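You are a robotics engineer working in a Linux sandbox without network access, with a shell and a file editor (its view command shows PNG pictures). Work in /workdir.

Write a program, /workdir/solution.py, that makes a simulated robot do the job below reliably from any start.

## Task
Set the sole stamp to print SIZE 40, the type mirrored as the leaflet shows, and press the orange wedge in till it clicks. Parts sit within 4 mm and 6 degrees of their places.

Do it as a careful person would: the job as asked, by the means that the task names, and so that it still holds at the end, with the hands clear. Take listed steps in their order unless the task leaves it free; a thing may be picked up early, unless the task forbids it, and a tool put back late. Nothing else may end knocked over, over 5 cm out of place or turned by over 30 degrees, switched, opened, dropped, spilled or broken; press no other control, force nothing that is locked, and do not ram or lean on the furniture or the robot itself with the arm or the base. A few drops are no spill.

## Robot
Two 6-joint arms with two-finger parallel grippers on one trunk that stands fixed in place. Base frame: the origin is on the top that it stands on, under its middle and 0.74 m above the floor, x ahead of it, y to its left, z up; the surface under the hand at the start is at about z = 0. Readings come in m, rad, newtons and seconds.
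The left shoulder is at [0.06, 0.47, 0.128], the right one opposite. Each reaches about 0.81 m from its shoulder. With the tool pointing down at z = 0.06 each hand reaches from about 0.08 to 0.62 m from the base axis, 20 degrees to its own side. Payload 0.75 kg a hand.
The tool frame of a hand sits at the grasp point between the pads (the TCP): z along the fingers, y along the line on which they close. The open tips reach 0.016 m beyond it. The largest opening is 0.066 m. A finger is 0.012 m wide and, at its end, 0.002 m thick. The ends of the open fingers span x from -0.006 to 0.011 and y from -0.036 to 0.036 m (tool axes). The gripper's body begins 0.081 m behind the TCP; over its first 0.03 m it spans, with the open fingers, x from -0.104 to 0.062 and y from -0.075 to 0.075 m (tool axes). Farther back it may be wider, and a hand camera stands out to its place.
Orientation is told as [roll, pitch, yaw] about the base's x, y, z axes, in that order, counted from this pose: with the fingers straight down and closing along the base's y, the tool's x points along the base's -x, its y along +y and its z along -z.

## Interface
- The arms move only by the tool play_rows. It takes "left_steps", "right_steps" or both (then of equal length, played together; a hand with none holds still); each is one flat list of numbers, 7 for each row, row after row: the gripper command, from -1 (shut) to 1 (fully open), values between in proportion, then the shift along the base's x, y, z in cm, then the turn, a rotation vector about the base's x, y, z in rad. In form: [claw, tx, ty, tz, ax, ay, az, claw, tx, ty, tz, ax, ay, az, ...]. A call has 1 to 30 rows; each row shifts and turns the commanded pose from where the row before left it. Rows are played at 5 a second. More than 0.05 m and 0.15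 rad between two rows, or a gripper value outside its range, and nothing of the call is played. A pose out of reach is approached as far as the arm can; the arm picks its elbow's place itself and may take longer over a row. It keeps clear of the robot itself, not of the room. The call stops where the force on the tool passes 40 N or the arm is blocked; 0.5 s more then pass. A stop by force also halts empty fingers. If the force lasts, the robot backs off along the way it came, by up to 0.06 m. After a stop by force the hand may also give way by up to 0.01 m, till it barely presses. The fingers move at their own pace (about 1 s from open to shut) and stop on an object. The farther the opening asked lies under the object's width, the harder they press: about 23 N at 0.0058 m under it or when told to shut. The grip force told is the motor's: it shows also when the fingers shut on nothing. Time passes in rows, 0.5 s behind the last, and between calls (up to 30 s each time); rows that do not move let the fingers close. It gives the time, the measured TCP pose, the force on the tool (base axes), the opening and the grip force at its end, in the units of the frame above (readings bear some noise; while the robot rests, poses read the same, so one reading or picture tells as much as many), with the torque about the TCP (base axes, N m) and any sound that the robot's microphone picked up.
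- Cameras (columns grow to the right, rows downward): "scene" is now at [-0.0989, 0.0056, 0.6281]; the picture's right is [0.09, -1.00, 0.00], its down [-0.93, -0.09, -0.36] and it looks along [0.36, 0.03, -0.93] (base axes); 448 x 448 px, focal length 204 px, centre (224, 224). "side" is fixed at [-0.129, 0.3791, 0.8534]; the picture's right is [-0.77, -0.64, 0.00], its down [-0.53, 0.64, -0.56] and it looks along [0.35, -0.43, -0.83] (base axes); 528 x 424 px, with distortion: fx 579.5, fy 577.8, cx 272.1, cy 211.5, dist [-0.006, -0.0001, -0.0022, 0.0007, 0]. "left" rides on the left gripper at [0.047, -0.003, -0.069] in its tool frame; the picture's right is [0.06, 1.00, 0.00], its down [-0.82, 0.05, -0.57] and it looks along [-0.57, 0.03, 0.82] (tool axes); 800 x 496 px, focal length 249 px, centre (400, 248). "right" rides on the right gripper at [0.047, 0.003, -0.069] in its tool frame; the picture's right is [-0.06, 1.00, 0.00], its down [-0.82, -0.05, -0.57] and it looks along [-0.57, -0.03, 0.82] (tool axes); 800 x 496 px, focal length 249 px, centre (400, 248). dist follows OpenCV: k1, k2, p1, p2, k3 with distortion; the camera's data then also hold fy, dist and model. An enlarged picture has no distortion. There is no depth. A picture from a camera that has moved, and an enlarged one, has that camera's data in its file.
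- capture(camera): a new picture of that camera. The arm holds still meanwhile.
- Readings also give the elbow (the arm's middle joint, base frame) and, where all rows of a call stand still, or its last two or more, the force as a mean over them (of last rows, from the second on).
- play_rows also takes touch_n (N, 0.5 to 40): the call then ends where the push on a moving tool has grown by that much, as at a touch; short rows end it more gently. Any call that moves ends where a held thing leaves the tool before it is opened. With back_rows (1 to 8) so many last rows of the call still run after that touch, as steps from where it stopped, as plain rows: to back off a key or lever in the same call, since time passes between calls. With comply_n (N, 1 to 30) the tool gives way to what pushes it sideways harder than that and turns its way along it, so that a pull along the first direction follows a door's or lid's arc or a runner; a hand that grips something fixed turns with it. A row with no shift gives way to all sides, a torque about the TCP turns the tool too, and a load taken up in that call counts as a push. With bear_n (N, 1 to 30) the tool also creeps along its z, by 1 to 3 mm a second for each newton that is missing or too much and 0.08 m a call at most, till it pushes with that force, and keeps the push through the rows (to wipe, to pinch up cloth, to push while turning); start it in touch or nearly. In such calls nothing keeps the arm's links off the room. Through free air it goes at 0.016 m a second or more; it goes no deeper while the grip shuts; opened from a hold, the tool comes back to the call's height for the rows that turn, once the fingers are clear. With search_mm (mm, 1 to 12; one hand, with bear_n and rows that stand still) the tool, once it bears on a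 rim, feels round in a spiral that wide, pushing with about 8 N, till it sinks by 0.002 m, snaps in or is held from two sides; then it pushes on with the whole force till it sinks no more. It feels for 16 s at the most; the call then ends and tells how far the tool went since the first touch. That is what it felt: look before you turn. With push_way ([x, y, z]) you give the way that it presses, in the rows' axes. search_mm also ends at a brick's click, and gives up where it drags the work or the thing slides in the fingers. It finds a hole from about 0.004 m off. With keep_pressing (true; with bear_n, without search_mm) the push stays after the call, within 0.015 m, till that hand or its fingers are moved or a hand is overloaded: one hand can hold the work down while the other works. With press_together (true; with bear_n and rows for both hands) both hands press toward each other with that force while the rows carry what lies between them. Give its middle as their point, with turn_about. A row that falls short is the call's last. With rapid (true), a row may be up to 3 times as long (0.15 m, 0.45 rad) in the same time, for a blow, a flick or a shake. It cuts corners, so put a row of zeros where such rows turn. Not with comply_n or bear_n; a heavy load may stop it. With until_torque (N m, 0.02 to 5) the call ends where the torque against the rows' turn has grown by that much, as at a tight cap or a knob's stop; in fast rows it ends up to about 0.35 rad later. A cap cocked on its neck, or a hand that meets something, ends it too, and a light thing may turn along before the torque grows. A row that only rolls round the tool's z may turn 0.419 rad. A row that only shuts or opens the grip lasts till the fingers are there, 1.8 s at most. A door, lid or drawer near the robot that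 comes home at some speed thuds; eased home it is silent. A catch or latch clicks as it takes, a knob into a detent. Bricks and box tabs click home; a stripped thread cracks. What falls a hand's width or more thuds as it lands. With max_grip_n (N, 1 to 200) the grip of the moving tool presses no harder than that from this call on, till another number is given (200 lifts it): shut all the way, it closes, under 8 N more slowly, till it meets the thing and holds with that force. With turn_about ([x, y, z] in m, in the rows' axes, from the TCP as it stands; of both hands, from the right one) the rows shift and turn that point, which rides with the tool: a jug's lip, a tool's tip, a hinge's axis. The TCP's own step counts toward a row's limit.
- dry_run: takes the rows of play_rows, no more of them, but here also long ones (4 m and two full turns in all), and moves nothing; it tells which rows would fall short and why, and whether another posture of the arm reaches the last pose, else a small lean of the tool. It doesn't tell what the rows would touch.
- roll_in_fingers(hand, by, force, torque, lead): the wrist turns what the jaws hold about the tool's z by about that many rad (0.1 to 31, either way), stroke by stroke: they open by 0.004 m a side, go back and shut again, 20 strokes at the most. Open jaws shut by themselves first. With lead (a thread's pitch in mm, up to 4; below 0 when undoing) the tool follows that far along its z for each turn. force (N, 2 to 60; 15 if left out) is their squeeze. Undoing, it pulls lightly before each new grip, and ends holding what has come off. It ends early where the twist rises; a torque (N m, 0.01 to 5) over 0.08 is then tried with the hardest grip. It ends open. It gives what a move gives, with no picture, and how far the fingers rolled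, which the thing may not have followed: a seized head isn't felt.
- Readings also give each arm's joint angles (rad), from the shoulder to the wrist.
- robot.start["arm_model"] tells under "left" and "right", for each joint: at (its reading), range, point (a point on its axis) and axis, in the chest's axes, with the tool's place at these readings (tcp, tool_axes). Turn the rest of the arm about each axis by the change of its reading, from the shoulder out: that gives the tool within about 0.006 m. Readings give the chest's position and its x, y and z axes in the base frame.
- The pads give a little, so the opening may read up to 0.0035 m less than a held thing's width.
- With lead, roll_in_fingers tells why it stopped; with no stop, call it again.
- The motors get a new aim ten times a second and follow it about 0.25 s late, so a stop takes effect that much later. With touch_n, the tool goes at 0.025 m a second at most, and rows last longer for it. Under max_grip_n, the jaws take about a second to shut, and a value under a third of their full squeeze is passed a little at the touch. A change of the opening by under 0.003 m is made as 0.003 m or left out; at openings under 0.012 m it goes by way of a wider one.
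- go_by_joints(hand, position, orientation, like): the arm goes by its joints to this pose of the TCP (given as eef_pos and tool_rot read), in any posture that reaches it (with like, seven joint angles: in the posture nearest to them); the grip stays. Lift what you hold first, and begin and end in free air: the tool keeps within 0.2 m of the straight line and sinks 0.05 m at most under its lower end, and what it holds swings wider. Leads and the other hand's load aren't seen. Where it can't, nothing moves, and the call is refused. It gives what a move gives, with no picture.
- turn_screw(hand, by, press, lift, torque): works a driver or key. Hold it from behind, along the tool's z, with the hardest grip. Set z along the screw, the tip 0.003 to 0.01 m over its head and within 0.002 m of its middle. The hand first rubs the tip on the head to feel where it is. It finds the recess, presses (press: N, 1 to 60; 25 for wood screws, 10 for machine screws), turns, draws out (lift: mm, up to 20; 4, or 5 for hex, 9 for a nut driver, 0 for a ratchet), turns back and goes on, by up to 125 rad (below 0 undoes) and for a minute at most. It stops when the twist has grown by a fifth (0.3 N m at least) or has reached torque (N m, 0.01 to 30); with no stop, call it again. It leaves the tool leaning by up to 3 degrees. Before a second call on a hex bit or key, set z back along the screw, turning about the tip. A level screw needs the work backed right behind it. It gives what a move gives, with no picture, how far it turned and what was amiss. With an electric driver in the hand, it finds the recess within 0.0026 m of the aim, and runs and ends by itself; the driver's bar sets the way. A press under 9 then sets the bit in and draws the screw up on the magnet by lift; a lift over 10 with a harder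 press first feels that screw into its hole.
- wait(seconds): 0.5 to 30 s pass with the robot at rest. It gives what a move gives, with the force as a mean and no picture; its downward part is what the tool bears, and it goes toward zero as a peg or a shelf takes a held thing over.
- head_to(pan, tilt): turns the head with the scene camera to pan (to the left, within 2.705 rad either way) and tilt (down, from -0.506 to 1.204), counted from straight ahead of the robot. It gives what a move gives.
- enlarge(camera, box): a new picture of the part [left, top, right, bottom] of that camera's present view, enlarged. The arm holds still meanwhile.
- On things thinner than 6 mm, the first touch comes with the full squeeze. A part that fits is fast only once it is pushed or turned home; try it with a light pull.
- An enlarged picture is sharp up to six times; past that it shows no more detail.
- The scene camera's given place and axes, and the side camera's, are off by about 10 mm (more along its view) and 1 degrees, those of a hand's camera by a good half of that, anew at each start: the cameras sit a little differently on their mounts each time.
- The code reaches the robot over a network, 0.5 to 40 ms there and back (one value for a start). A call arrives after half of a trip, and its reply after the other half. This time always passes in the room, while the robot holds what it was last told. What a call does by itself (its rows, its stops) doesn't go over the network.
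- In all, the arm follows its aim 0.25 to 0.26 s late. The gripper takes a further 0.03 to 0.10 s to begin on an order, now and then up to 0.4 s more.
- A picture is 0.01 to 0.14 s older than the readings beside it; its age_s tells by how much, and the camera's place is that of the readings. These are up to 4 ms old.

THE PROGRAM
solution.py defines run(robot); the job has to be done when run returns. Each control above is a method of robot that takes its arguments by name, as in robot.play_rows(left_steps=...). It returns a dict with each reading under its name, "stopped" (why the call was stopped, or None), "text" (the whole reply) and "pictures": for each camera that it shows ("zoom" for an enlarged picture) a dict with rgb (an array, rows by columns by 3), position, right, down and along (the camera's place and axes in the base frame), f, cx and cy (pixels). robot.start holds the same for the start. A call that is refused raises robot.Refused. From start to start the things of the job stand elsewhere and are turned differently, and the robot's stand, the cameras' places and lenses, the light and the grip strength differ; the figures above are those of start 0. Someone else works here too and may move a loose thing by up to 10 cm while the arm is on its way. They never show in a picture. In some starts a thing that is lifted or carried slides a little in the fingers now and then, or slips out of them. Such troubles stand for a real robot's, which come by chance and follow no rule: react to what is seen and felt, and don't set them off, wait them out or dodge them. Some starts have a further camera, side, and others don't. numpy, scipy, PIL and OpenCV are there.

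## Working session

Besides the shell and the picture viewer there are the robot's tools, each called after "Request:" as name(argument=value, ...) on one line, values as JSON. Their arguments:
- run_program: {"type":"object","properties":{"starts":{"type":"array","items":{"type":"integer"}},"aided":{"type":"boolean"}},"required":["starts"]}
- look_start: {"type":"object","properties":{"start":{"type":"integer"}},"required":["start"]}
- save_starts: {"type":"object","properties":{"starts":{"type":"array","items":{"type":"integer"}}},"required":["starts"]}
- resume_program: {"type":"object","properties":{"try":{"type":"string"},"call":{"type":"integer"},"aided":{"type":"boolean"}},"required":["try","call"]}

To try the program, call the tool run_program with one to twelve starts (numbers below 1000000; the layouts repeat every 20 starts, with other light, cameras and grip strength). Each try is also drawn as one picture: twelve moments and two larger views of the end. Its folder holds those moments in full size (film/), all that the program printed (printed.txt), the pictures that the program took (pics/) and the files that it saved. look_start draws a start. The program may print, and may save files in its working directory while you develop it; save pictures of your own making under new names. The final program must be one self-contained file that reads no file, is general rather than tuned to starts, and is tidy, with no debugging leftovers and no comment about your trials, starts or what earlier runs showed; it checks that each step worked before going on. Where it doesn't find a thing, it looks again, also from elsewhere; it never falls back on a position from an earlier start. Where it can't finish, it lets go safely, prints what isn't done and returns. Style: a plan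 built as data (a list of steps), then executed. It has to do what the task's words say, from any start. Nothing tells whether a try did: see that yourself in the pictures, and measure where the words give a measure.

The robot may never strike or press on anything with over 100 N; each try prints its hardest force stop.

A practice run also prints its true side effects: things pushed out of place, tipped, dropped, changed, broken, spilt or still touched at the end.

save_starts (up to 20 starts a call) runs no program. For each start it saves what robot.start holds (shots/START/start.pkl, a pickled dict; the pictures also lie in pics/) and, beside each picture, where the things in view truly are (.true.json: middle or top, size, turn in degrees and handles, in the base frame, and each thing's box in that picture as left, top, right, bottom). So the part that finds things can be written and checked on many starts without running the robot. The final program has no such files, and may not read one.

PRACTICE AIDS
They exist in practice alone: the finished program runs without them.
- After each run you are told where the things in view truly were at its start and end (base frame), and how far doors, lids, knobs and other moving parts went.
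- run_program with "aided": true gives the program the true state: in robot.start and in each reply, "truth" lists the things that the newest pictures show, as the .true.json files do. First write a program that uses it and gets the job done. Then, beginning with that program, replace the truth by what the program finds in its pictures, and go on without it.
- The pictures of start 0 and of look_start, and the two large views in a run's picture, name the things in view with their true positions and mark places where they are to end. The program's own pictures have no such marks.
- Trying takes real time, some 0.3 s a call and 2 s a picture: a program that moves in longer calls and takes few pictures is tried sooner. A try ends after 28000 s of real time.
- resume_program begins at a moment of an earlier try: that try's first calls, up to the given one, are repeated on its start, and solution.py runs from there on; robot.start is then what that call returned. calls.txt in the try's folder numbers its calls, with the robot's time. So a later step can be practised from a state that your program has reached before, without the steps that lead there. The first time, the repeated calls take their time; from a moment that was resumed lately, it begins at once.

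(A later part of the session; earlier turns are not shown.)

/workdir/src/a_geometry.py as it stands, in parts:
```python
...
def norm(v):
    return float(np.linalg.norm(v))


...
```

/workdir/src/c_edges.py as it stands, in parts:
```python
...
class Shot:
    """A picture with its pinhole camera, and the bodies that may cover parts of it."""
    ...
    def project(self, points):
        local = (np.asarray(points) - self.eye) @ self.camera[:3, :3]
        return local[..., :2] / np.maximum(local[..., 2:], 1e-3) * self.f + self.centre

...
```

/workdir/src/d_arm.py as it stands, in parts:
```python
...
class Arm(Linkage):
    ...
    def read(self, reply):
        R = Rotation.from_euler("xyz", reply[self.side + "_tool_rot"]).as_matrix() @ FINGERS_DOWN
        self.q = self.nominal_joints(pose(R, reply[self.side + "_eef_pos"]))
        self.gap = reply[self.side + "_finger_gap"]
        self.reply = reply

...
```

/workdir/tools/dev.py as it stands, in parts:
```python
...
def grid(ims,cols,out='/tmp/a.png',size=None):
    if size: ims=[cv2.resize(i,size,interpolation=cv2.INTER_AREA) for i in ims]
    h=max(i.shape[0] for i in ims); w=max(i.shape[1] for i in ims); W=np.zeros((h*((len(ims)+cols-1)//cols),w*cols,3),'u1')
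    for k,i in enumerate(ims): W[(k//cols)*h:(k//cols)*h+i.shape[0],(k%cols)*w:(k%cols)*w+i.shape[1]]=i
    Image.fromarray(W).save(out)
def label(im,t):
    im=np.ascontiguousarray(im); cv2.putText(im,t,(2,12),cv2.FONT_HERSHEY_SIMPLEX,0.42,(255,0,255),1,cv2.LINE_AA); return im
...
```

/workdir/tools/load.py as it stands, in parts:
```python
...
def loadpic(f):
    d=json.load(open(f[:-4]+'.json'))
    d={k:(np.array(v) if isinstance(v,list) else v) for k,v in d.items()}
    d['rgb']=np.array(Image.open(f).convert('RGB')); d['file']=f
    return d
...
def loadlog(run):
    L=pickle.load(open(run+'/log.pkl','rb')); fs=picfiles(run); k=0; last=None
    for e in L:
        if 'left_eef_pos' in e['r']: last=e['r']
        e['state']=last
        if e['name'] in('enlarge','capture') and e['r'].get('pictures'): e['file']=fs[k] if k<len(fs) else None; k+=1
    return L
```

```bash
cd /workdir && cat src/d_arm.py exp/rec.py exp/e3.py tools/dev.py tools/load.py tools/mont.py
```

```text
# ---------------------------------------------------------------- the arms

class Trouble(Exception):
    """Something did not go as expected; the step that meets it looks again and tries anew."""


def turn(axis, a):
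    """A rotation about the y (1) or z (2) axis."""
    c, s = np.cos(a), np.sin(a)
    return np.array([[c, 0, s], [0, 1, 0], [-s, 0, c]] if axis == 1 else [[c, -s, 0], [s, c, 0], [0, 0, 1]])


FINGERS_DOWN = np.diag([-1.0, 1.0, -1.0])


class Linkage:
    """The geometry of one arm, with the errors of its joint readings and of its camera's mount.

    The joints are: base, shoulder, elbow, forearm roll, wrist pitch, tool roll.
    """

    UPPER_ARM, FOREARM, HAND = np.array([0.05955, 0, 0.3]), 0.3, 0.1997
    LOW = np.array([-2.9, -1.7, 0.55, -2.2, 0.25, -3.0])
    HIGH = np.array([2.9, 1.17, 2.9, 2.2, 2.14, 3.0])
    ERROR_SPREAD = np.r_[0.012, 0.012, 0.012, 0.04, 0.04, 0.04, 0.012, 0.012, [0.006] * 3, [0.012] * 3]

    def __init__(self, shoulder):
        self.shoulder = shoulder
        self.errors = np.zeros(len(self.ERROR_SPREAD))
        self.nominal_mount = np.eye(4)

    def frames(self, q):
        """The poses of the forearm, from the elbow on, and of the tool."""
        upper = turn(2, q[0]) @ turn(1, q[1])
        fore = upper @ turn(1, q[2])
        hand = fore @ turn(2, q[3]) @ turn(1, q[4]) @ turn(2, q[5])
        elbow = self.shoulder + upper @ self.UPPER_ARM
        return pose(fore, elbow), pose(hand, elbow + fore[:, 2] * self.FOREARM + hand[:, 2] * self.HAND)

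    def nominal_joints(self, T):
        wrist = T[:3, 3] - T[:3, 2] * self.HAND - self.shoulder
        length, crank = norm(self.UPPER_ARM), np.arctan2(self.UPPER_ARM[0], self.UPPER_ARM[2])
        cosine = (wrist @ wrist - length ** 2 - self.FOREARM ** 2) / (2 * length * self.FOREARM)
        bend = np.arccos(np.clip(cosine, -1, 1))
        base = np.arctan2(wrist[1], wrist[0])
        lift = (np.arctan2(np.hypot(*wrist[:2]), wrist[2]) - crank
                - np.arctan2(self.FOREARM * np.sin(bend), length + self.FOREARM * np.cos(bend)))
        M = (turn(2, base) @ turn(1, lift + bend + crank)).T @ T[:3, :3]
        return np.array([base, lift, bend + crank, np.arctan2(M[1, 2], M[0, 2]),
                         np.arccos(np.clip(M[2, 2], -1, 1)), np.arctan2(M[2, 1], -M[2, 0])])

    def levers(self, q):
        """How far out the weight hangs from the shoulder and from the elbow."""
        fore = self.FOREARM * np.sin(q[1] + q[2])
        return np.array([1.23 * (turn(1, q[1]) @ self.UPPER_ARM)[0] + fore, fore])

    def misreading(self, q, errors):
        return errors[:6] + np.r_[0, errors[6:8] * self.levers(q), 0, 0, 0]

    def tool(self, q, errors=None):
        """Where the tool truly is when the joints read q."""
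        return self.frames(q + self.misreading(q, self.errors if errors is None else errors))[1]

    def mount(self, errors=None):
        return nudged(self.nominal_mount, (self.errors if errors is None else errors)[8:])

    def joints(self, T, spare=0.0):
        """The readings at which the tool truly is at T, or None if that is not within reach."""
        q = self.nominal_joints(T)
        q = q - self.misreading(q, self.errors)
        return q if np.all(q > self.LOW + spare) and np.all(q < self.HIGH - spare) else None


def finger_solids(T, gap):
    return [(solid, shifted(T, T[:3, 1] * side * gap / 2)) for side in FINGERS for solid in FINGERS[side]]


class Arm(Linkage):
    """Moves one arm, leading each joint's aim by its sag and its friction, and takes its pictures."""

    WIDEST = 66 * MM
    SLACK = np.array([4.7, 11.0, 8.0, 1.5, 3.0, 6.5]) * 1e-3
    STILL = np.array([0.8, 1.2, 1.2, 2.5, 2.5, 3.0]) * 1e-3
    SCATTER = np.array([1.2, 2.5, 3.0, 2.0, 5.0, 2.0]) * 1e-3

    def __init__(self, robot, side):
        start = robot.start
        super().__init__(np.array(start["chest position"]) + start["arm_model"][side]["point"][1])
        self.robot, self.side = robot, side
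        self.read(start)
        self.nominal_mount = inv(self.frames(self.q)[1]) @ camera_pose(start["pictures"][side])
        self.opening = self.WIDEST
        self.aim = self.frames(self.q - self.sag(self.q))[1]
        self.lag = np.column_stack([np.zeros(6), self.SLACK])
        self.lag_variance = np.array([np.diag([0.01, 0.3 * slack]) ** 2 for slack in self.SLACK])

    def read(self, reply):
        R = Rotation.from_euler("xyz", reply[self.side + "_tool_rot"]).as_matrix() @ FINGERS_DOWN
        self.q = self.nominal_joints(pose(R, reply[self.side + "_eef_pos"]))
        self.gap = reply[self.side + "_finger_gap"]
        self.reply = reply

    @property
    def T(self):
        return self.tool(self.q)

    def sag(self, q):
        return np.r_[0, (0.043, 0.022) * self.levers(q), 0, 0, 0]

    def play(self, aims, **options):
        """Command these tool poses, one to a row."""
        for first in range(0, len(aims), 30):
            rows = []
            for aim in aims[first:first + 30]:
                step = difference(aim, self.aim)
                rows += [2 * self.opening / self.WIDEST - 1, *(100 * step[:3]), *step[3:]]
                self.aim = aim
            self.read(self.robot.play_rows(**{self.side + "_steps": [float(v) for v in rows]}, **options))
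            if self.reply["stopped"]:
                self.forget_aim()
                raise Trouble(f"the {self.side} arm stopped: {self.reply['stopped']}")

    def forget_aim(self):
        """After a stop the commanded pose is known only to lie near the one that is read."""
        self.aim = self.frames(self.q - self.sag(self.q))[1]
        self.lag[:, 0] = 0
        self.lag_variance[:, 0, 0] += 0.02 ** 2

    def follow(self, path, free=True):
        """Go through these joint readings; in free air, learn from the end how the joints lag."""
        start, reached, heading, aims = self.q, self.q, np.zeros(6), []
        for q in path:
            moves = np.abs(q - reached) > np.where(heading * (q - reached) > 0, 0, self.STILL)
            heading = np.where(moves, np.sign(q - reached), heading)
            reached = np.where(moves, q, reached)
            aims.append(reached - self.sag(q) + self.lag[:, 0] + self.lag[:, 1] * heading)
        self.play([self.frames(aim)[1] for aim in aims])
        if free:
            self.learn(aims[-1] + self.sag(self.q) - self.q, heading, self.q - start)

    def learn(self, lags, heading, moved):
        """A Kalman step for each joint: it lags by a bias plus its slack in the way that it went."""
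        self.lag_variance[:, 0, 0] += (0.012 * min(norm(moved), 1)) ** 2 + 0.0005 ** 2
        for j, (lag, P) in enumerate(zip(self.lag, self.lag_variance)):
            H = np.array([1, heading[j]])
            surprise = lags[j] - H @ lag
            if heading[j] and (moved[j] * heading[j] > 2 * self.STILL[j] or surprise * heading[j] > 0):
                gain = P @ H / (H @ P @ H + self.SCATTER[j] ** 2)
                lag += gain * surprise
                P -= np.outer(gain, H @ P)
        self.lag[:, 1] = np.clip(self.lag[:, 1], 0.3 * self.SLACK, 2.2 * self.SLACK)

    def sweep_to(self, goal):
        """The joint readings, row by row, of an eased move straight through joint space."""
        for count in range(2, 120):
            ease = np.linspace(0, 1, count + 1)
            ease -= 0.1 * np.sin(2 * np.pi * ease)
            path = [self.q + (goal - self.q) * share for share in ease]
            steps = np.array([difference(b, a) for a, b in itertools.pairwise(map(self.tool, path))])
            if np.linalg.norm(steps[:, :3], axis=1).max() < 0.03 and np.linalg.norm(steps[:, 3:], axis=1).max() < 0.11:
                break
        return path[1:]

    def glide(self, goal, step=6 * MM, free=True):
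        """Move the tool along a straight line."""
        start = self.T
        change = difference(goal, start)
        count = int(max(norm(change[:3]) / step, norm(change[3:]) / 0.06)) + 1
        path = [self.joints(nudged(start, change * (k + 1) / count), -0.04) for k in range(count)]
        if any(q is None for q in path):
            raise Trouble(f"the {self.side} arm cannot reach along its way")
        self.follow(path + path[-1:], free)

    def open_to(self, opening):
        self.opening = min(opening, self.WIDEST)
        self.play([self.aim] * 2)

    def look(self, point=None, zoom=1.0):
        """A picture of the hand's camera, enlarged round a point, with the fingers as its covers."""
        camera = self.T @ self.mount()
        covers = [(solid, T, 0.7 * MM) for solid, T in finger_solids(self.T, self.gap)]
        if point is None:
            return Shot(self.robot.capture(camera=self.side)["pictures"][self.side], camera, covers)
        return enlarged(self.robot, self.side, self.robot.start["pictures"][self.side], camera, point, zoom, covers)


import pickle as _pickle
class Recorder:
    def __init__(s,robot):
        s._r=robot; s.start=robot.start; s.Refused=robot.Refused; s.log=[]; s.tag=None; s._add('start',{},robot.start)
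    def _add(s,name,kw,r):
        d={k:v for k,v in r.items() if k!='pictures'}
        d['pictures']={c:{k:v for k,v in p.items() if k!='rgb'} for c,p in r.get('pictures',{}).items()}
        s.log.append(dict(n=len(s.log),name=name,kw=kw,r=d,tag=s.tag))
    def __getattr__(s,name):
        f=getattr(s._r,name)
        def call(**kw):
            r=f(**kw); s._add(name,kw,r); return r
        return call
    def save(s,**extra):
        _pickle.dump(s.log,open('log.pkl','wb'))
        if extra: _pickle.dump(extra,open('extra.pkl','wb'))
def run(robot):
    robot=Recorder(robot); rng=np.random.default_rng(1); rec=[]
    np.set_printoptions(precision=1,suppress=True,linewidth=200)
    try:
        L,R=Arm(robot,'left'),Arm(robot,'right')
        L.follow(L.sweep_to(L.joints(pose(FINGERS_DOWN,(0.22,0.42,0.28)))))
        a=R
        for k,(p,yaw) in enumerate((((0.25,0.0,0.09),0.3),((0.3,-0.3,0.09),2.0),((0.33,0.03,0.09),-1.0))):
            T0=pose(rot(Z*yaw)@FINGERS_DOWN,p)
            a.follow(a.sweep_to(a.joints(T0))); print('arrive',1000*difference(a.T,T0))
            if k==0:
                for i in range(4): a.read(robot.wait(seconds=0.5)); print('wait',1000*(a.q-a.joints(T0)))
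                for i in range(5): a.play([a.aim]); print('zero',1000*(a.q-a.joints(T0)))
                for i in range(3): a.play([a.aim]*4); print('zero4',1000*(a.q-a.joints(T0)))
            for n in range(10):
                T=nudged(T0,np.r_[rng.normal(0,2.5*MM,3),rng.normal(0,0.015,3)]); errs=[]
                for i in range(3):
                    a.glide(T); errs.append(difference(a.T,T)); rec.append((k,n,i,a.q,a.joints(T),a.lag.copy()))
                Td=shifted(T,-0.015*Z); a.glide(Td,step=4*MM); errs.append(difference(a.T,Td)); rec.append((k,n,3,a.q,a.joints(Td),a.lag.copy()))
                a.glide(T0)
                print(k,n,*[1000*e[:3] for e in errs],1000*errs[-1][3:])
            print('lag',1000*a.lag.T)
        # side views of the right gripper from the left hand
        a.follow(a.sweep_to(a.joints(pose(FINGERS_DOWN,(0.24,-0.1,0.07)))))
        T=pose(rot(X*-50*DEG)@rot(Z*-90*DEG)@FINGERS_DOWN,(0.22,0.17,0.16))
        for yaw in (90,-90):
            T=pose(rot(X*-50*DEG)@rot(Z*yaw*DEG)@FINGERS_DOWN,(0.22,0.17,0.16))
            q=L.joints(T); print(yaw,q, T[:3,0])
            if q is not None and T[2,0]<0: L.follow(L.sweep_to(q)); break
        views=[]
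        for yaw in (0,90,180):
            a.follow(a.sweep_to(a.joints(pose(rot(Z*yaw*DEG)@FINGERS_DOWN,(0.24,-0.1,0.07)))))
            s=L.look(a.T[:3,3]+0.09*Z,1.4); views.append((s.camera,a.T,a.gap))
    finally:
        robot.save(rec=rec,views=locals().get('views'))
import sys,glob; sys.path.insert(0,'/workdir/tools')
from load import *
for _f in sorted(glob.glob('/workdir/src/*.py')): exec(compile(open(_f).read(),_f,'exec'))
np.set_printoptions(precision=2,suppress=True,linewidth=200)
def draw(shot,items,im=None,k=1):
    if im is None: im=cv2.resize(np.clip(shot.rgb,0,255).astype('u1'),None,fx=k,fy=k,interpolation=cv2.INTER_CUBIC)
    for model,T,*c in items:
        for l in model.lines(apply(np.linalg.inv(T),shot.eye)):
            u=(shot.project(apply(T,np.array(l[:2])))+0.5)*k-0.5
            if np.abs(u).max()<1e5: cv2.line(im,*[tuple((x*16).astype(int).tolist()) for x in u],c[0] if c else (255,0,0),1,cv2.LINE_AA,4)
    return im
def grid(ims,cols,out='/tmp/a.png',size=None):
    if size: ims=[cv2.resize(i,size,interpolation=cv2.INTER_AREA) for i in ims]
    h=max(i.shape[0] for i in ims); w=max(i.shape[1] for i in ims); W=np.zeros((h*((len(ims)+cols-1)//cols),w*cols,3),'u1')
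    for k,i in enumerate(ims): W[(k//cols)*h:(k//cols)*h+i.shape[0],(k%cols)*w:(k%cols)*w+i.shape[1]]=i
    Image.fromarray(W).save(out)
def label(im,t):
    im=np.ascontiguousarray(im); cv2.putText(im,t,(2,12),cv2.FONT_HERSHEY_SIMPLEX,0.42,(255,0,255),1,cv2.LINE_AA); return im
def true_holder(truth):
    th=[t for t in truth if t['name']=='type holder'][0]; Rh=rot(Z*th['yaw']*DEG)
    return pose(Rh,np.array(th['centre'])*[1,1,0]+Rh@[0,-0.015,0.026])
import glob, json, pickle, os
import numpy as np
from PIL import Image
def loadpic(f):
    d=json.load(open(f[:-4]+'.json'))
    d={k:(np.array(v) if isinstance(v,list) else v) for k,v in d.items()}
    d['rgb']=np.array(Image.open(f).convert('RGB')); d['file']=f
    return d
def picfiles(run):
    return [f for f in sorted(glob.glob(run+'/pics/*.png'),key=lambda f:int(os.path.basename(f).split('_')[0])) if not os.path.basename(f).startswith('000_')]
def loadlog(run):
    L=pickle.load(open(run+'/log.pkl','rb')); fs=picfiles(run); k=0; last=None
    for e in L:
        if 'left_eef_pos' in e['r']: last=e['r']
        e['state']=last
        if e['name'] in('enlarge','capture') and e['r'].get('pictures'): e['file']=fs[k] if k<len(fs) else None; k+=1
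    return L
import sys
from PIL import Image, ImageDraw
def mont(fs,out,cols=2,scale=1.0):
    ims=[Image.open(f).convert('RGB') for f in fs]
    ims=[i.resize((int(i.width*scale),int(i.height*scale)),Image.LANCZOS) if scale!=1 else i for i in ims]
    w=max(i.width for i in ims); h=max(i.height for i in ims)
    W=Image.new('RGB',(w*cols,h*((len(ims)+cols-1)//cols)))
    for k,i in enumerate(ims):
        ImageDraw.Draw(i).text((3,3),fs[k].split('/')[-1],fill=(255,0,255))
        W.paste(i,((k%cols)*w,(k//cols)*h))
    W.save(out)
if __name__=='__main__':
    mont(sys.argv[4:],sys.argv[1],int(sys.argv[2]),float(sys.argv[3]))
```

```bash
cd /workdir && cat layouts.txt | head -80; cat exp/base.py exp/e2.py; ls shots/0 shots/0/pics runs/006_start0 runs/006_start0/pics | head -80
```

```text
--- 0 ['left', 'right', 'scene', 'side']
  figure board         [0.235, 0.22, 0.004] [0.18, 0.17, 0.008] -90.0 0 [0.0, 0.008] 
  figure four type     [0.272, 0.352, 0.013] [0.019, 0.022, 0.026] -26.0 0 [0.0, 0.026] 
  figure nought type   [0.317, 0.337, 0.008] [0.015, 0.022, 0.026] 158.0 90 [0.0, 0.015] 
  figure seven type    [0.277, 0.22, 0.021] [0.012, 0.022, 0.026] -90.0 0 [0.008, 0.034] 
  figure three type    [0.205, 0.274, 0.021] [0.02, 0.022, 0.026] -90.0 0 [0.008, 0.034] 
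  letter board         [0.235, -0.22, 0.004] [0.18, 0.17, 0.008] -90.0 0 [0.0, 0.008] 
  letter e type        [0.269, -0.257, 0.021] [0.014, 0.022, 0.026] -38.0 0 [0.008, 0.034] 
  letter i type        [0.273, -0.114, 0.006] [0.011, 0.022, 0.026] -82.0 90 [0.0, 0.011] 
  letter l type        [0.205, -0.22, 0.021] [0.013, 0.022, 0.026] -90.0 0 [0.008, 0.034] 
  letter r type        [0.277, -0.22, 0.021] [0.018, 0.022, 0.026] -90.0 0 [0.008, 0.034] 
  letter s type        [0.232, -0.171, 0.021] [0.016, 0.022, 0.026] -139.0 0 [0.008, 0.034] 
  letter z type        [0.318, -0.286, 0.021] [0.017, 0.022, 0.026] -66.0 0 [0.008, 0.034] 
  lock wedge           [0.313, 0.164, 0.016] [0.016, 0.022, 0.034] -11.0 90 [0.008, 0.024] 
  stamp leaflet        [0.499, 0.051, 0.133] [0.42, 0.193, 0.265] -81.0 0 [0.0, 0.265] 
  type holder          [0.247, 0.021, 0.014] [0.17, 0.094, 0.028] -174.0 0 [0.0, 0.028] 
  type spacer          [0.238, 0.239, 0.02] [0.01, 0.022, 0.023] -95.0 0 [0.008, 0.031] 
--- 1 ['left', 'right', 'scene', 'side']
  figure board         [0.235, 0.22, 0.004] [0.18, 0.17, 0.008] -90.0 0 [0.0, 0.008] 
  figure four type     [0.198, 0.337, 0.013] [0.019, 0.022, 0.026] 10.0 0 [0.0, 0.026] 
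  figure nought type   [0.302, 0.168, 0.021] [0.015, 0.022, 0.026] -45.0 0 [0.008, 0.034] 
  figure seven type    [0.277, 0.22, 0.021] [0.012, 0.022, 0.026] -90.0 0 [0.008, 0.034] 
  figure three type    [0.205, 0.274, 0.021] [0.02, 0.022, 0.026] -90.0 0 [0.008, 0.034] 
  letter board         [0.235, -0.22, 0.004] [0.18, 0.17, 0.008] -90.0 0 [0.0, 0.008] 
  letter e type        [0.219, -0.179, 0.021] [0.014, 0.022, 0.026] 87.0 0 [0.008, 0.034] 
  letter i type        [0.325, -0.342, 0.011] [0.011, 0.022, 0.026] 10.0 90 [0.0, 0.022] 
  letter l type        [0.205, -0.22, 0.021] [0.013, 0.022, 0.026] -90.0 0 [0.008, 0.034] 
  letter r type        [0.277, -0.22, 0.021] [0.018, 0.022, 0.026] -90.0 0 [0.008, 0.034] 
  letter s type        [0.16, -0.26, 0.021] [0.016, 0.022, 0.026] 177.0 0 [0.008, 0.034] 
  letter z type        [0.2, -0.1, 0.011] [0.017, 0.022, 0.026] 171.0 90 [0.0, 0.022] 
  lock wedge           [0.142, 0.226, 0.014] [0.016, 0.022, 0.034] -180.0 109 [0.0, 0.027] 
  stamp leaflet        [0.471, -0.075, 0.133] [0.42, 0.193, 0.265] -89.0 0 [0.0, 0.265] 
  type holder          [0.268, 0.001, 0.014] [0.17, 0.094, 0.028] -96.0 0 [0.0, 0.028] 
  type spacer          [0.245, 0.288, 0.02] [0.01, 0.022, 0.023] -89.0 0 [0.008, 0.031] 
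--- 2 ['left', 'right', 'scene', 'side']
  figure board         [0.235, 0.22, 0.004] [0.18, 0.17, 0.008] -90.0 0 [0.0, 0.008] 
  figure four type     [0.247, 0.309, 0.021] [0.019, 0.022, 0.026] -116.0 0 [0.008, 0.034] 
  figure nought type   [0.298, 0.251, 0.021] [0.015, 0.022, 0.026] 38.0 0 [0.008, 0.034] 
  figure seven type    [0.277, 0.22, 0.021] [0.012, 0.022, 0.026] -90.0 0 [0.008, 0.034] 
  figure three type    [0.205, 0.274, 0.021] [0.02, 0.022, 0.026] -90.0 0 [0.008, 0.034] 
  letter board         [0.235, -0.22, 0.004] [0.18, 0.17, 0.008] -90.0 0 [0.0, 0.008] 
  letter e type        [0.228, -0.278, 0.021] [0.014, 0.022, 0.026] -115.0 0 [0.008, 0.034] 
  letter i type        [0.225, -0.149, 0.021] [0.011, 0.022, 0.026] -71.0 0 [0.008, 0.034] 
  letter l type        [0.205, -0.22, 0.021] [0.013, 0.022, 0.026] -90.0 0 [0.008, 0.034] 
  letter r type        [0.277, -0.22, 0.021] [0.018, 0.022, 0.026] -90.0 0 [0.008, 0.034] 
  letter s type        [0.169, -0.227, 0.021] [0.016, 0.022, 0.026] 0.0 0 [0.008, 0.034] 
  letter z type        [0.134, -0.285, 0.009] [0.017, 0.022, 0.026] -68.0 90 [0.0, 0.017] 
  lock wedge           [0.173, 0.131, 0.016] [0.016, 0.022, 0.034] -94.0 90 [0.008, 0.024] 
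  stamp leaflet        [0.465, 0.102, 0.133] [0.42, 0.193, 0.265] -87.0 0 [0.0, 0.265] 
  type holder          [0.184, 0.0, 0.014] [0.17, 0.094, 0.028] 90.0 0 [0.0, 0.028] 
  type spacer          [0.16, 0.263, 0.02] [0.01, 0.022, 0.023] 131.0 0 [0.008, 0.031] 
--- 3 ['left', 'right', 'scene', 'side']
  figure board         [0.225, 0.268, 0.004] [0.18, 0.17, 0.008] -83.0 0 [0.0, 0.008] 
  figure four type     [0.191, 0.406, 0.013] [0.019, 0.022, 0.026] -178.0 0 [0.0, 0.026] 
  figure nought type   [0.34, 0.212, 0.008] [0.015, 0.022, 0.026] -52.0 90 [0.0, 0.015] 
  figure seven type    [0.267, 0.273, 0.021] [0.012, 0.022, 0.026] -83.0 0 [0.008, 0.034] 
  figure three type    [0.189, 0.318, 0.021] [0.02, 0.022, 0.026] -83.0 0 [0.008, 0.034] 
  letter board         [0.235, -0.17, 0.004] [0.18, 0.17, 0.008] -90.0 0 [0.0, 0.008] 
  letter e type        [0.177, -0.108, 0.021] [0.014, 0.022, 0.026] -110.0 0 [0.008, 0.034] 
  letter i type        [0.161, -0.225, 0.021] [0.011, 0.022, 0.026] 131.0 0 [0.008, 0.034] 
  letter l type        [0.205, -0.17, 0.021] [0.013, 0.022, 0.026] -90.0 0 [0.008, 0.034] 
  letter r type        [0.277, -0.17, 0.021] [0.018, 0.022, 0.026] -90.0 0 [0.008, 0.034] 
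  letter s type        [0.344, -0.13, 0.008] [0.016, 0.022, 0.026] -35.0 90 [0.0, 0.016] 
  letter z type        [0.165, -0.181, 0.021] [0.017, 0.022, 0.026] -159.0 0 [0.008, 0.034] 
  lock wedge           [0.314, 0.356, 0.011] [0.016, 0.022, 0.034] 7.0 68 [-0.003, 0.025] 
  stamp leaflet        [0.484, 0.133, 0.133] [0.42, 0.193, 0.265] -91.0 0 [0.0, 0.265] 
  type holder          [0.194, 0.082, 0.014] [0.17, 0.094, 0.028] 177.0 0 [0.0, 0.028] 
  type spacer          [0.234, 0.275, 0.02] [0.01, 0.022, 0.023] 178.0 0 [0.008, 0.031] 
--- 4 ['left', 'right', 'scene', 'side']
  figure board         [0.335, 0.22, 0.004] [0.18, 0.17, 0.008] -90.0 0 [0.0, 0.008] 
  figure four type     [0.305, 0.22, 0.021] [0.019, 0.022, 0.026] -90.0 0 [0.008, 0.034] 
  figure nought type   [0.264, 0.21, 0.021] [0.015, 0.022, 0.026] 61.0 0 [0.008, 0.034] 
  figure seven type    [0.377, 0.22, 0.021] [0.012, 0.022, 0.026] -90.0 0 [0.008, 0.034] 
  figure three type    [0.305, 0.274, 0.021] [0.02, 0.022, 0.026] -90.0 0 [0.008, 0.034] 
  letter board         [0.335, -0.22, 0.004] [0.18, 0.17, 0.008] -90.0 0 [0.0, 0.008] 
  letter e type        [0.302, -0.332, 0.007] [0.014, 0.022, 0.026] -170.0 90 [0.0, 0.014] 
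  letter i type        [0.286, -0.142, 0.021] [0.011, 0.022, 0.026] -130.0 0 [0.008, 0.034] 
  letter l type        [0.305, -0.22, 0.021] [0.013, 0.022, 0.026] -90.0 0 [0.008, 0.034] 
  letter r type        [0.377, -0.22, 0.021] [0.018, 0.022, 0.026] -90.0 0 [0.008, 0.034] 
  letter s type        [0.416, -0.153, 0.021] [0.016, 0.022, 0.026] -64.0 0 [0.008, 0.034] 
import numpy as np, pickle
from scipy.spatial.transform import Rotation as Rot
R0=np.diag([-1.,1,-1])
def Rz(a): c,s=np.cos(a),np.sin(a); return np.array([[c,-s,0],[s,c,0],[0,0,1.]])
def Ry(a): c,s=np.cos(a),np.sin(a); return np.array([[c,0,s],[0,1.,0],[-s,0,c]])
def Rx(a): c,s=np.cos(a),np.sin(a); return np.array([[1.,0,0],[0,c,-s],[0,s,c]])
def wrap(a): return (a+np.pi)%(2*np.pi)-np.pi
SH={'left':np.array([0.06,0.47,0.128]),'right':np.array([0.06,-0.47,0.128])}
SG={'left':-1,'right':1}
UP=np.array([0.05955,0,0.3]); FO=0.3; HA=0.1997
def fk(h,a):
    Ra=Rz(a[0]); Rb=Ra@Ry(a[1]); Rc=Rb@Ry(a[2]); R=Rc@Rz(a[3])@Ry(a[4])@Rz(a[5])
    return SH[h]+Rb@UP+Rc[:,2]*FO+R[:,2]*HA,R
def ik(h,p,R,near=None):
    w=p-R[:,2]*HA-SH[h]; a0=np.arctan2(w[1],w[0]); r=np.hypot(w[0],w[1]); d=np.linalg.norm(w)
    L=np.linalg.norm(UP); b=np.arctan2(UP[0],UP[2])
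    c=(d*d-L*L-FO*FO)/(2*L*FO)
    if abs(c)>1: return None
    e=np.arccos(c); a2=e+b
    a1=np.arctan2(r,w[2])-np.arctan2(FO*np.sin(e),L+FO*np.cos(e))-b
    M=(Rz(a0)@Ry(a1+a2)).T@R
    a4=np.arccos(np.clip(M[2,2],-1,1)); a3=np.arctan2(M[1,2],M[0,2]); a5=np.arctan2(M[2,1],-M[2,0])
    s=[np.array([a0,a1,a2,a3,a4,a5]),np.array([a0,a1,a2,wrap(a3+np.pi),-a4,wrap(a5+np.pi)])]
    if near is None: return s[0]
    return min(s,key=lambda x:np.abs(x-near).sum())
def rpose(r,h): return np.array(r[h+'_eef_pos']),Rot.from_euler('xyz',r[h+'_tool_rot']).as_matrix()@R0
def rq(r,h):
    q=r[h+'_joint angles']; s=SG[h]; return np.array([s*q[0],q[1],q[3],s*q[4],q[5],s*q[6]])
class Dev:
    def __init__(s,robot):
        s.robot=robot; s.r=robot.start; s.log=[]; s.n=0
        s.cmd={h:rpose(s.r,h) for h in SH}; s.qc={h:ik(h,*s.cmd[h],rq(s.r,h)) for h in SH}; s.g={h:1.0 for h in SH}
        s.add('start',{},s.r)
    def add(s,name,kw,r,tag=None):
        d={k:v for k,v in r.items() if k!='pictures'}
        d['pictures']={c:{k:v for k,v in p.items() if k!='rgb'} for c,p in r.get('pictures',{}).items()}
        s.log.append(dict(n=s.n,name=name,kw=kw,r=d,qc={h:s.qc[h].copy() for h in SH},tag=tag))
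    def call(s,name,tag=None,**kw):
        r=getattr(s.robot,name)(**kw); s.n+=1
        if 'left_eef_pos' in r: s.r=r
        s.add(name,kw,r,tag); return r
    def save(s): pickle.dump(s.log,open('log.pkl','wb'))
    def path(s,h,qs,g=None,tag=None,**kw):
        if g is not None: s.g[h]=g
        for k in range(0,len(qs),30):
            rows=[]
            for q in qs[k:k+30]:
                p,R=fk(h,q); p0,Ra=s.cmd[h]
                rows+=[s.g[h]]+list((p-p0)*100)+list(Rot.from_matrix(R@Ra.T).as_rotvec())
                s.cmd[h]=(p,R); s.qc[h]=np.array(q)
            r=s.call('play_rows',tag=tag,**{h+'_steps':rows},**kw)
            if r['stopped']: print('STOP',r['stopped'])
        return r
    def toq(s,h,q,g=None,tag=None,hold=0,**kw):
        q0=s.qc[h]
        for n in range(1,200):
            qs=[q0+(q-q0)*k/n for k in range(n+1)]; P=[fk(h,x) for x in qs]
            if all(np.linalg.norm(a[0]-b[0])<0.035 and Rot.from_matrix(a[1]@b[1].T).magnitude()<0.14 for a,b in zip(P,P[1:])): break
        return s.path(h,qs[1:]+[q]*hold,g,tag,**kw)
    def to(s,h,p,R,**kw): return s.toq(h,ik(h,np.array(p,float),R,s.qc[h]),**kw)
    def qm(s,h): return ik(h,*rpose(s.r,h),rq(s.r,h))
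    def zoom(s,h,P,k,tag=None):
        pic=s.robot.start['pictures'][h]; p0,Ra=rpose(s.robot.start,h); p,R=rpose(s.r,h)
        P=Ra@(R.T@(np.array(P)-p))+p0
        d=P-pic['position']; z=d@pic['along']
        u,v=pic['cx']+pic['f']*(d@pic['right'])/z, pic['cy']+pic['f']*(d@pic['down'])/z
        w,hh=400/k,248/k
        u=min(max(u,w),800-w); v=min(max(v,hh),496-hh)
        return s.call('enlarge',tag=tag,camera=h,box=[u-w,v-hh,u+w,v+hh])
def tool(yaw,pitch=0,roll=0): return Rz(yaw)@Ry(pitch)@Rx(roll)@R0
def run(robot):
    D=Dev(robot); rng=np.random.default_rng(0)
    truth={t['name']:t for t in robot.start['truth']}
    D.to('left',(0.22,0.42,0.28),tool(0)); D.to('right',(0.22,-0.42,0.28),tool(0))
    D.call('head_to',pan=0,tilt=1.0)
    pic=D.call('capture',camera='scene',tag='overview')['pictures']['scene']
    def px(P):
        d=np.array(P)-pic['position']; z=d@pic['along']
        return np.array([pic['cx']+pic['f']*(d@pic['right'])/z, pic['cy']+pic['f']*(d@pic['down'])/z])
    c=px((0.36,0,0)); w=pic['f']*0.62
    D.call('enlarge',camera='scene',box=[c[0]-w,c[1]-w,c[0]+w,c[1]+w],tag='wide')
    for x in(0.15,0.37):
        for y in(-0.345,-0.17,0,0.17,0.345):
            c=px((x,y,0)); w=max(pic['f']*0.21,38)
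            D.call('enlarge',camera='scene',box=[c[0]-w,c[1]-w,c[0]+w,c[1]+w],tag='tile')
    if CLOSE(truth):
      for h in('right','left'):
        for n,t in truth.items():
            if ('type' in n or 'wedge' in n) and 'holder' not in n and (t['centre'][1]>0)==(h=='left'):
                c=np.array(t['centre'])
                for yaw in(0.6*SG[h],2.2*SG[h]):
                    R=tool(yaw); p=c+(0,0,0.05)+R[:,0]*-0.012; p[2]=0.075
                    D.toq(h,ik(h,p,R,D.qc[h]),hold=2); D.zoom(h,c,3.5,tag=('piece',n))
        D.to(h,(0.22,-SG[h]*0.42,0.28),tool(0))
    D.save()
def CLOSE(truth): return round(truth['type holder']['yaw']) in(-174,-96,122,65)
runs/006_start0:
calls.txt
film
film.png
log.pkl
pics
printed.txt
solution.py

runs/006_start0/pics:
000_left.json
000_left.png
000_right.json
000_right.png
000_scene.json
000_scene.png
000_side.json
000_side.png
005_scene.json
005_scene.png
006_zoom.json
006_zoom.png
007_zoom.json
007_zoom.png
008_zoom.json
008_zoom.png
009_zoom.json
009_zoom.png
010_zoom.json
010_zoom.png
011_zoom.json
011_zoom.png
012_zoom.json
012_zoom.png
013_zoom.json
013_zoom.png
014_zoom.json
014_zoom.png
015_zoom.json
015_zoom.png
016_zoom.json
016_zoom.png
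018_zoom.json
018_zoom.png
021_zoom.json
021_zoom.png
023_zoom.json
023_zoom.png
026_zoom.json
026_zoom.png
028_zoom.json
028_zoom.png
031_zoom.json
031_zoom.png
033_zoom.json
033_zoom.png
036_zoom.json
036_zoom.png
038_zoom.json
038_zoom.png
041_zoom.json
041_zoom.png
043_zoom.json
043_zoom.png
046_zoom.json
046_zoom.png
050_zoom.json
050_zoom.png
052_zoom.json
052_zoom.png
055_zoom.json
055_zoom.png
057_zoom.json
057_zoom.png
060_zoom.json
060_zoom.png
062_zoom.json
062_zoom.png
065_zoom.json
065_zoom.png
```

View /workdir/start0/pics/000_side.png

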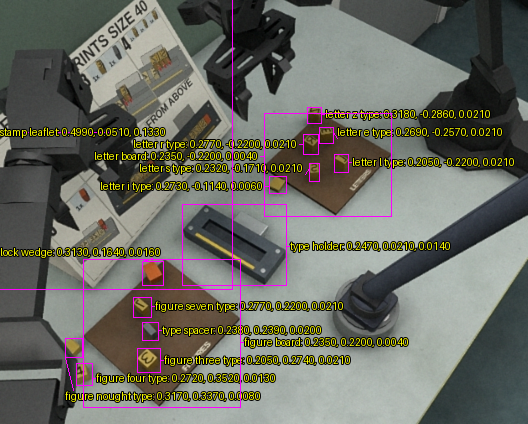

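View /workdir/start0/pics/000_scene.png

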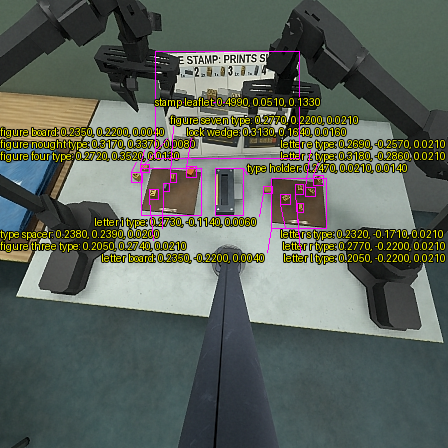

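```bash
cd /workdir && python3 tools/mont.py /tmp/a.png 2 1.0 runs/006_start0/pics/006_zoom.png runs/006_start1/pics/006_zoom.png runs/006_start4/pics/006_zoom.png runs/006_start11/pics/006_zoom.png; python3 -c "
from PIL import Image; print(Image.open('/tmp/a.png').size)"; cat runs/006_start0/pics/006_zoom.json; cat shots/0/pics/000_scene.true.json | head -c 1500
```

```text
(896, 896)
{"position": [-0.0823, 0.0, 0.642], "right": [0.0007, -1.0, 0.0], "down": [-0.8423, -0.0006, -0.5391], "along": [0.5391, 0.0004, -0.8423], "f": 361.2, "cx": 223.8, "cy": 236.3, "age_s": 0.038}{"time_s": 0.0, "things": [{"name": "type holder", "centre": [0.247, 0.021, 0.014], "size": [0.17, 0.094, 0.028], "yaw": -174.0, "tilt": 0, "foot_top_z": [0.0, 0.028], "box": [215, 168, 243, 215]}, {"name": "letter z type", "centre": [0.318, -0.286, 0.021], "size": [0.017, 0.022, 0.026], "yaw": -66.0, "tilt": 0, "foot_top_z": [0.008, 0.034], "box": [313, 175, 323, 185]}, {"name": "letter s type", "centre": [0.232, -0.171, 0.021], "size": [0.016, 0.022, 0.026], "yaw": -139.0, "tilt": 0, "foot_top_z": [0.008, 0.034], "box": [280, 194, 290, 204]}, {"name": "letter e type", "centre": [0.269, -0.257, 0.021], "size": [0.014, 0.022, 0.026], "yaw": -38.0, "tilt": 0, "foot_top_z": [0.008, 0.034], "box": [305, 187, 315, 196]}, {"name": "letter i type", "centre": [0.273, -0.114, 0.006], "size": [0.011, 0.022, 0.026], "yaw": -82.0, "tilt": 90, "foot_top_z": [0.0, 0.011], "box": [263, 186, 272, 193]}, {"name": "figure four type", "centre": [0.272, 0.352, 0.013], "size": [0.019, 0.022, 0.026], "yaw": -26.0, "tilt": 0, "foot_top_z": [0.0, 0.026], "box": [131, 172, 142, 182]}, {"name": "figure nought type", "centre": [0.317, 0.337, 0.008], "size": [0.015, 0.022, 0.026], "yaw": 158.0, "tilt": 90, "foot_top_z": [0.0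, 0.015], "box": [140, 164, 149, 172]}, {"name": "type spacer", "centre": [0.238, 0.239, 0.02], "size": [0.01, 0.022, 0.023], "yaw": -95.0, "tilt": 0, "foot_top_z": [0.008, 0.031], "box": [163, 183, 169, 191]}, {"name": "lock wedge", "centre": [0.313, 0.164, 0.016], "size": [0.016, 
```

View /tmp/a.png

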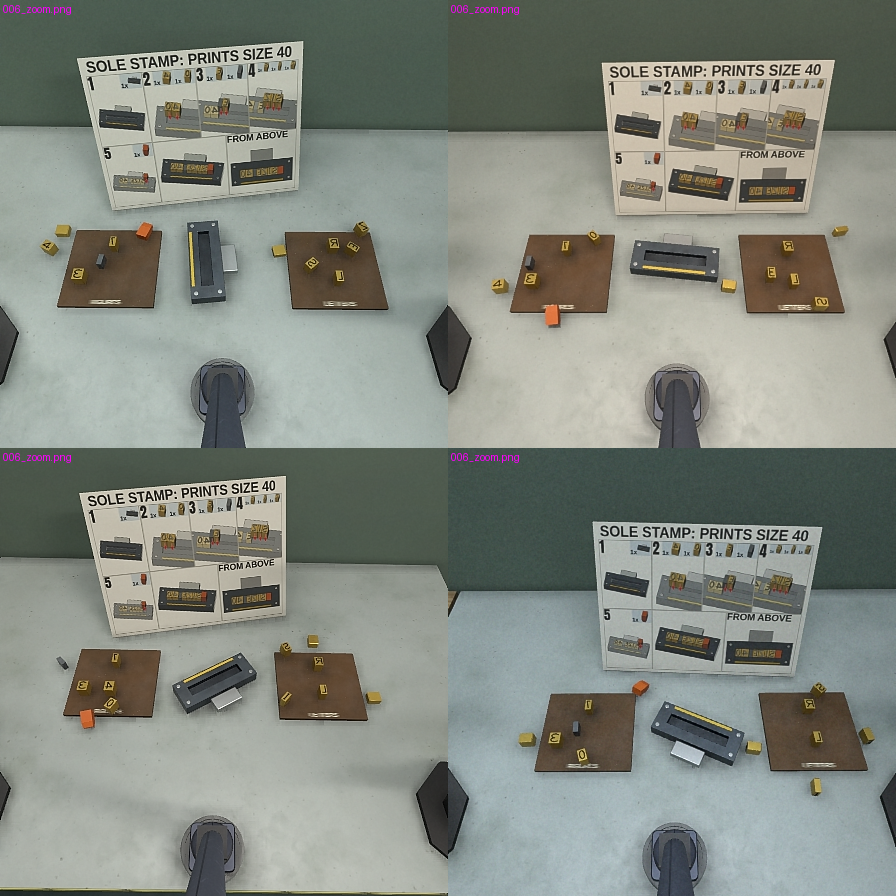

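```bash
cd /workdir && cat > /tmp/t1.py <<'E'
exec(open('/workdir/tools/dev.py').read())
ims=[]
for s in (0,1,4,11):
    L=loadlog(f'runs/006_start{s}'); truth=L[0]['r']['truth']
    tiles=[Shot(loadpic(e['file'])) for e in L if e['tag']=='tile']
    for t in truth:
        if 'board' in t['name'] or 'leaf' in t['name'] or 'holder' in t['name']: continue
        c=np.array(t['centre']); sh=min(tiles,key=lambda x:norm(x.project(c)-224))
        u=sh.project(c).astype(int); im=np.pad(np.clip(sh.rgb,0,255).astype('u1'),((60,60),(60,60),(0,0)))
        ims.append(label(cv2.resize(im[u[1]:u[1]+120,u[0]:u[0]+120],None,fx=1,fy=1),t['name'].split()[1][:5]+' %d'%t['tilt']))
grid(ims,12)
E
python3 /tmp/t1.py
```

```text
(no output)
```

View /tmp/a.png

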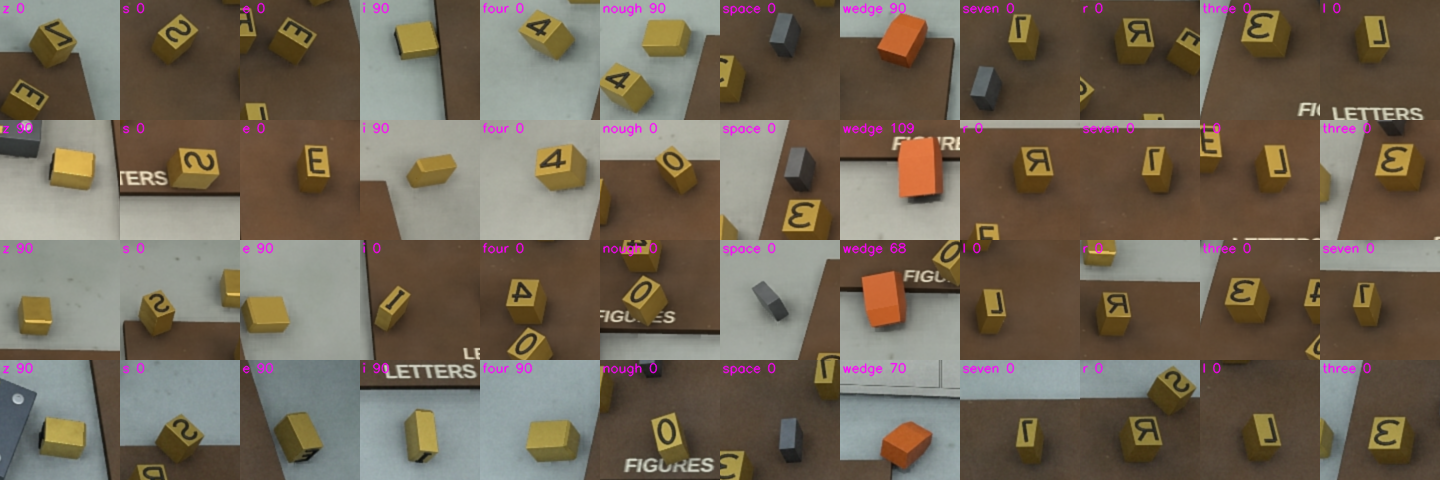

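```bash
cd /workdir && cat > /tmp/t2.py <<'E'
exec(open('/workdir/tools/dev.py').read())
import matplotlib; 
E
python3 /tmp/t2.py 2>&1 | tail -1; cat > /tmp/t2.py <<'E'
exec(open('/workdir/tools/dev.py').read())
# chroma scatter: x = log R - log G, y = log G - log B ; relative to white
ims=[]
for s in (0,1,4,11):
    L=loadlog(f'runs/006_start{s}')
    for kind in ('tile','piece'):
        shots=[Shot(loadpic(e['file'])) for e in L if e['tag'] and (e['tag']==kind or e['tag'][0]==kind)]
        if not shots: ims.append(np.zeros((300,300,3),'u1')); continue
        im=np.full((300,300,3),255,'u1'); W=[]
        allp=np.vstack([sh.log[::2,::2].reshape(-1,3) for sh in shots]); 
        b=allp.mean(1); neutral=(np.ptp(allp,axis=1)<0.3)&(b>np.log(100)); white=np.median(allp[neutral],axis=0)
        print(s,kind,np.exp(white)-8, [int(np.exp(np.median(sh.log[(np.ptp(sh.log,axis=2)<0.3)&(sh.log.mean(2)>np.log(100))]))-8) for sh in shots[:14] if ((np.ptp(sh.log,axis=2)<0.3)&(sh.log.mean(2)>np.log(100))).sum()>100])
        p=allp-white; u=((p[:,0]-p[:,1])*200+60).astype(int); v=(260-(p[:,1]-p[:,2])*200).astype(int)
        ok=(u>=0)&(u<300)&(v>=0)&(v<300); H=np.zeros((300,300)); np.add.at(H,(v[ok],u[ok]),1)
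        C=np.zeros((300,300,3)); np.add.at(C,(v[ok],u[ok]),np.exp(allp[ok])-8)
        m=H>=3; im[m]=(C[m]/H[m][:,None]).astype('u1')
        for k in range(0,7): cv2.line(im,(60+40*k,255),(60+40*k,265),(0,0,0)); cv2.line(im,(55,260-40*k),(65,260-40*k),(0,0,0))
        ims.append(label(im,f'{s} {kind}'))
grid(ims,4)
E
python3 /tmp/t2.py
```

```text
ModuleNotFoundError: No module named 'matplotlib'
0 tile [158.69 169.77 162.61] [152, 174, 169, 172, 170, 150, 156, 161, 163, 164]
0 piece [140.71 147.54 136.45] [126, 128, 156, 140, 113, 134, 137, 147, 110, 128, 179, 154, 153, 161]
1 tile [172.37 172.33 159.59] [163, 185, 184, 183, 167, 152, 165, 167, 165, 159]
1 piece [130.18 126.32 114.3 ] [121, 115, 129, 109, 139, 167, 117, 131, 114, 113, 234, 161, 111, 117]
4 tile [159.46 164.58 156.54] [153, 170, 171, 167, 160, 154, 155, 160, 161, 156]
4 piece [109.19 113.75 108.03] [105, 101, 112, 102, 104, 106, 140, 114, 137, 134, 102, 96, 120, 116]
11 tile [148.39 163.29 164.12] [140, 166, 167, 169, 161, 137, 153, 162, 159, 156]
11 piece [123.35 126.61 123.17] [121, 116, 102, 126, 108, 116, 128, 116, 110, 111, 220, 138, 146, 137]
```

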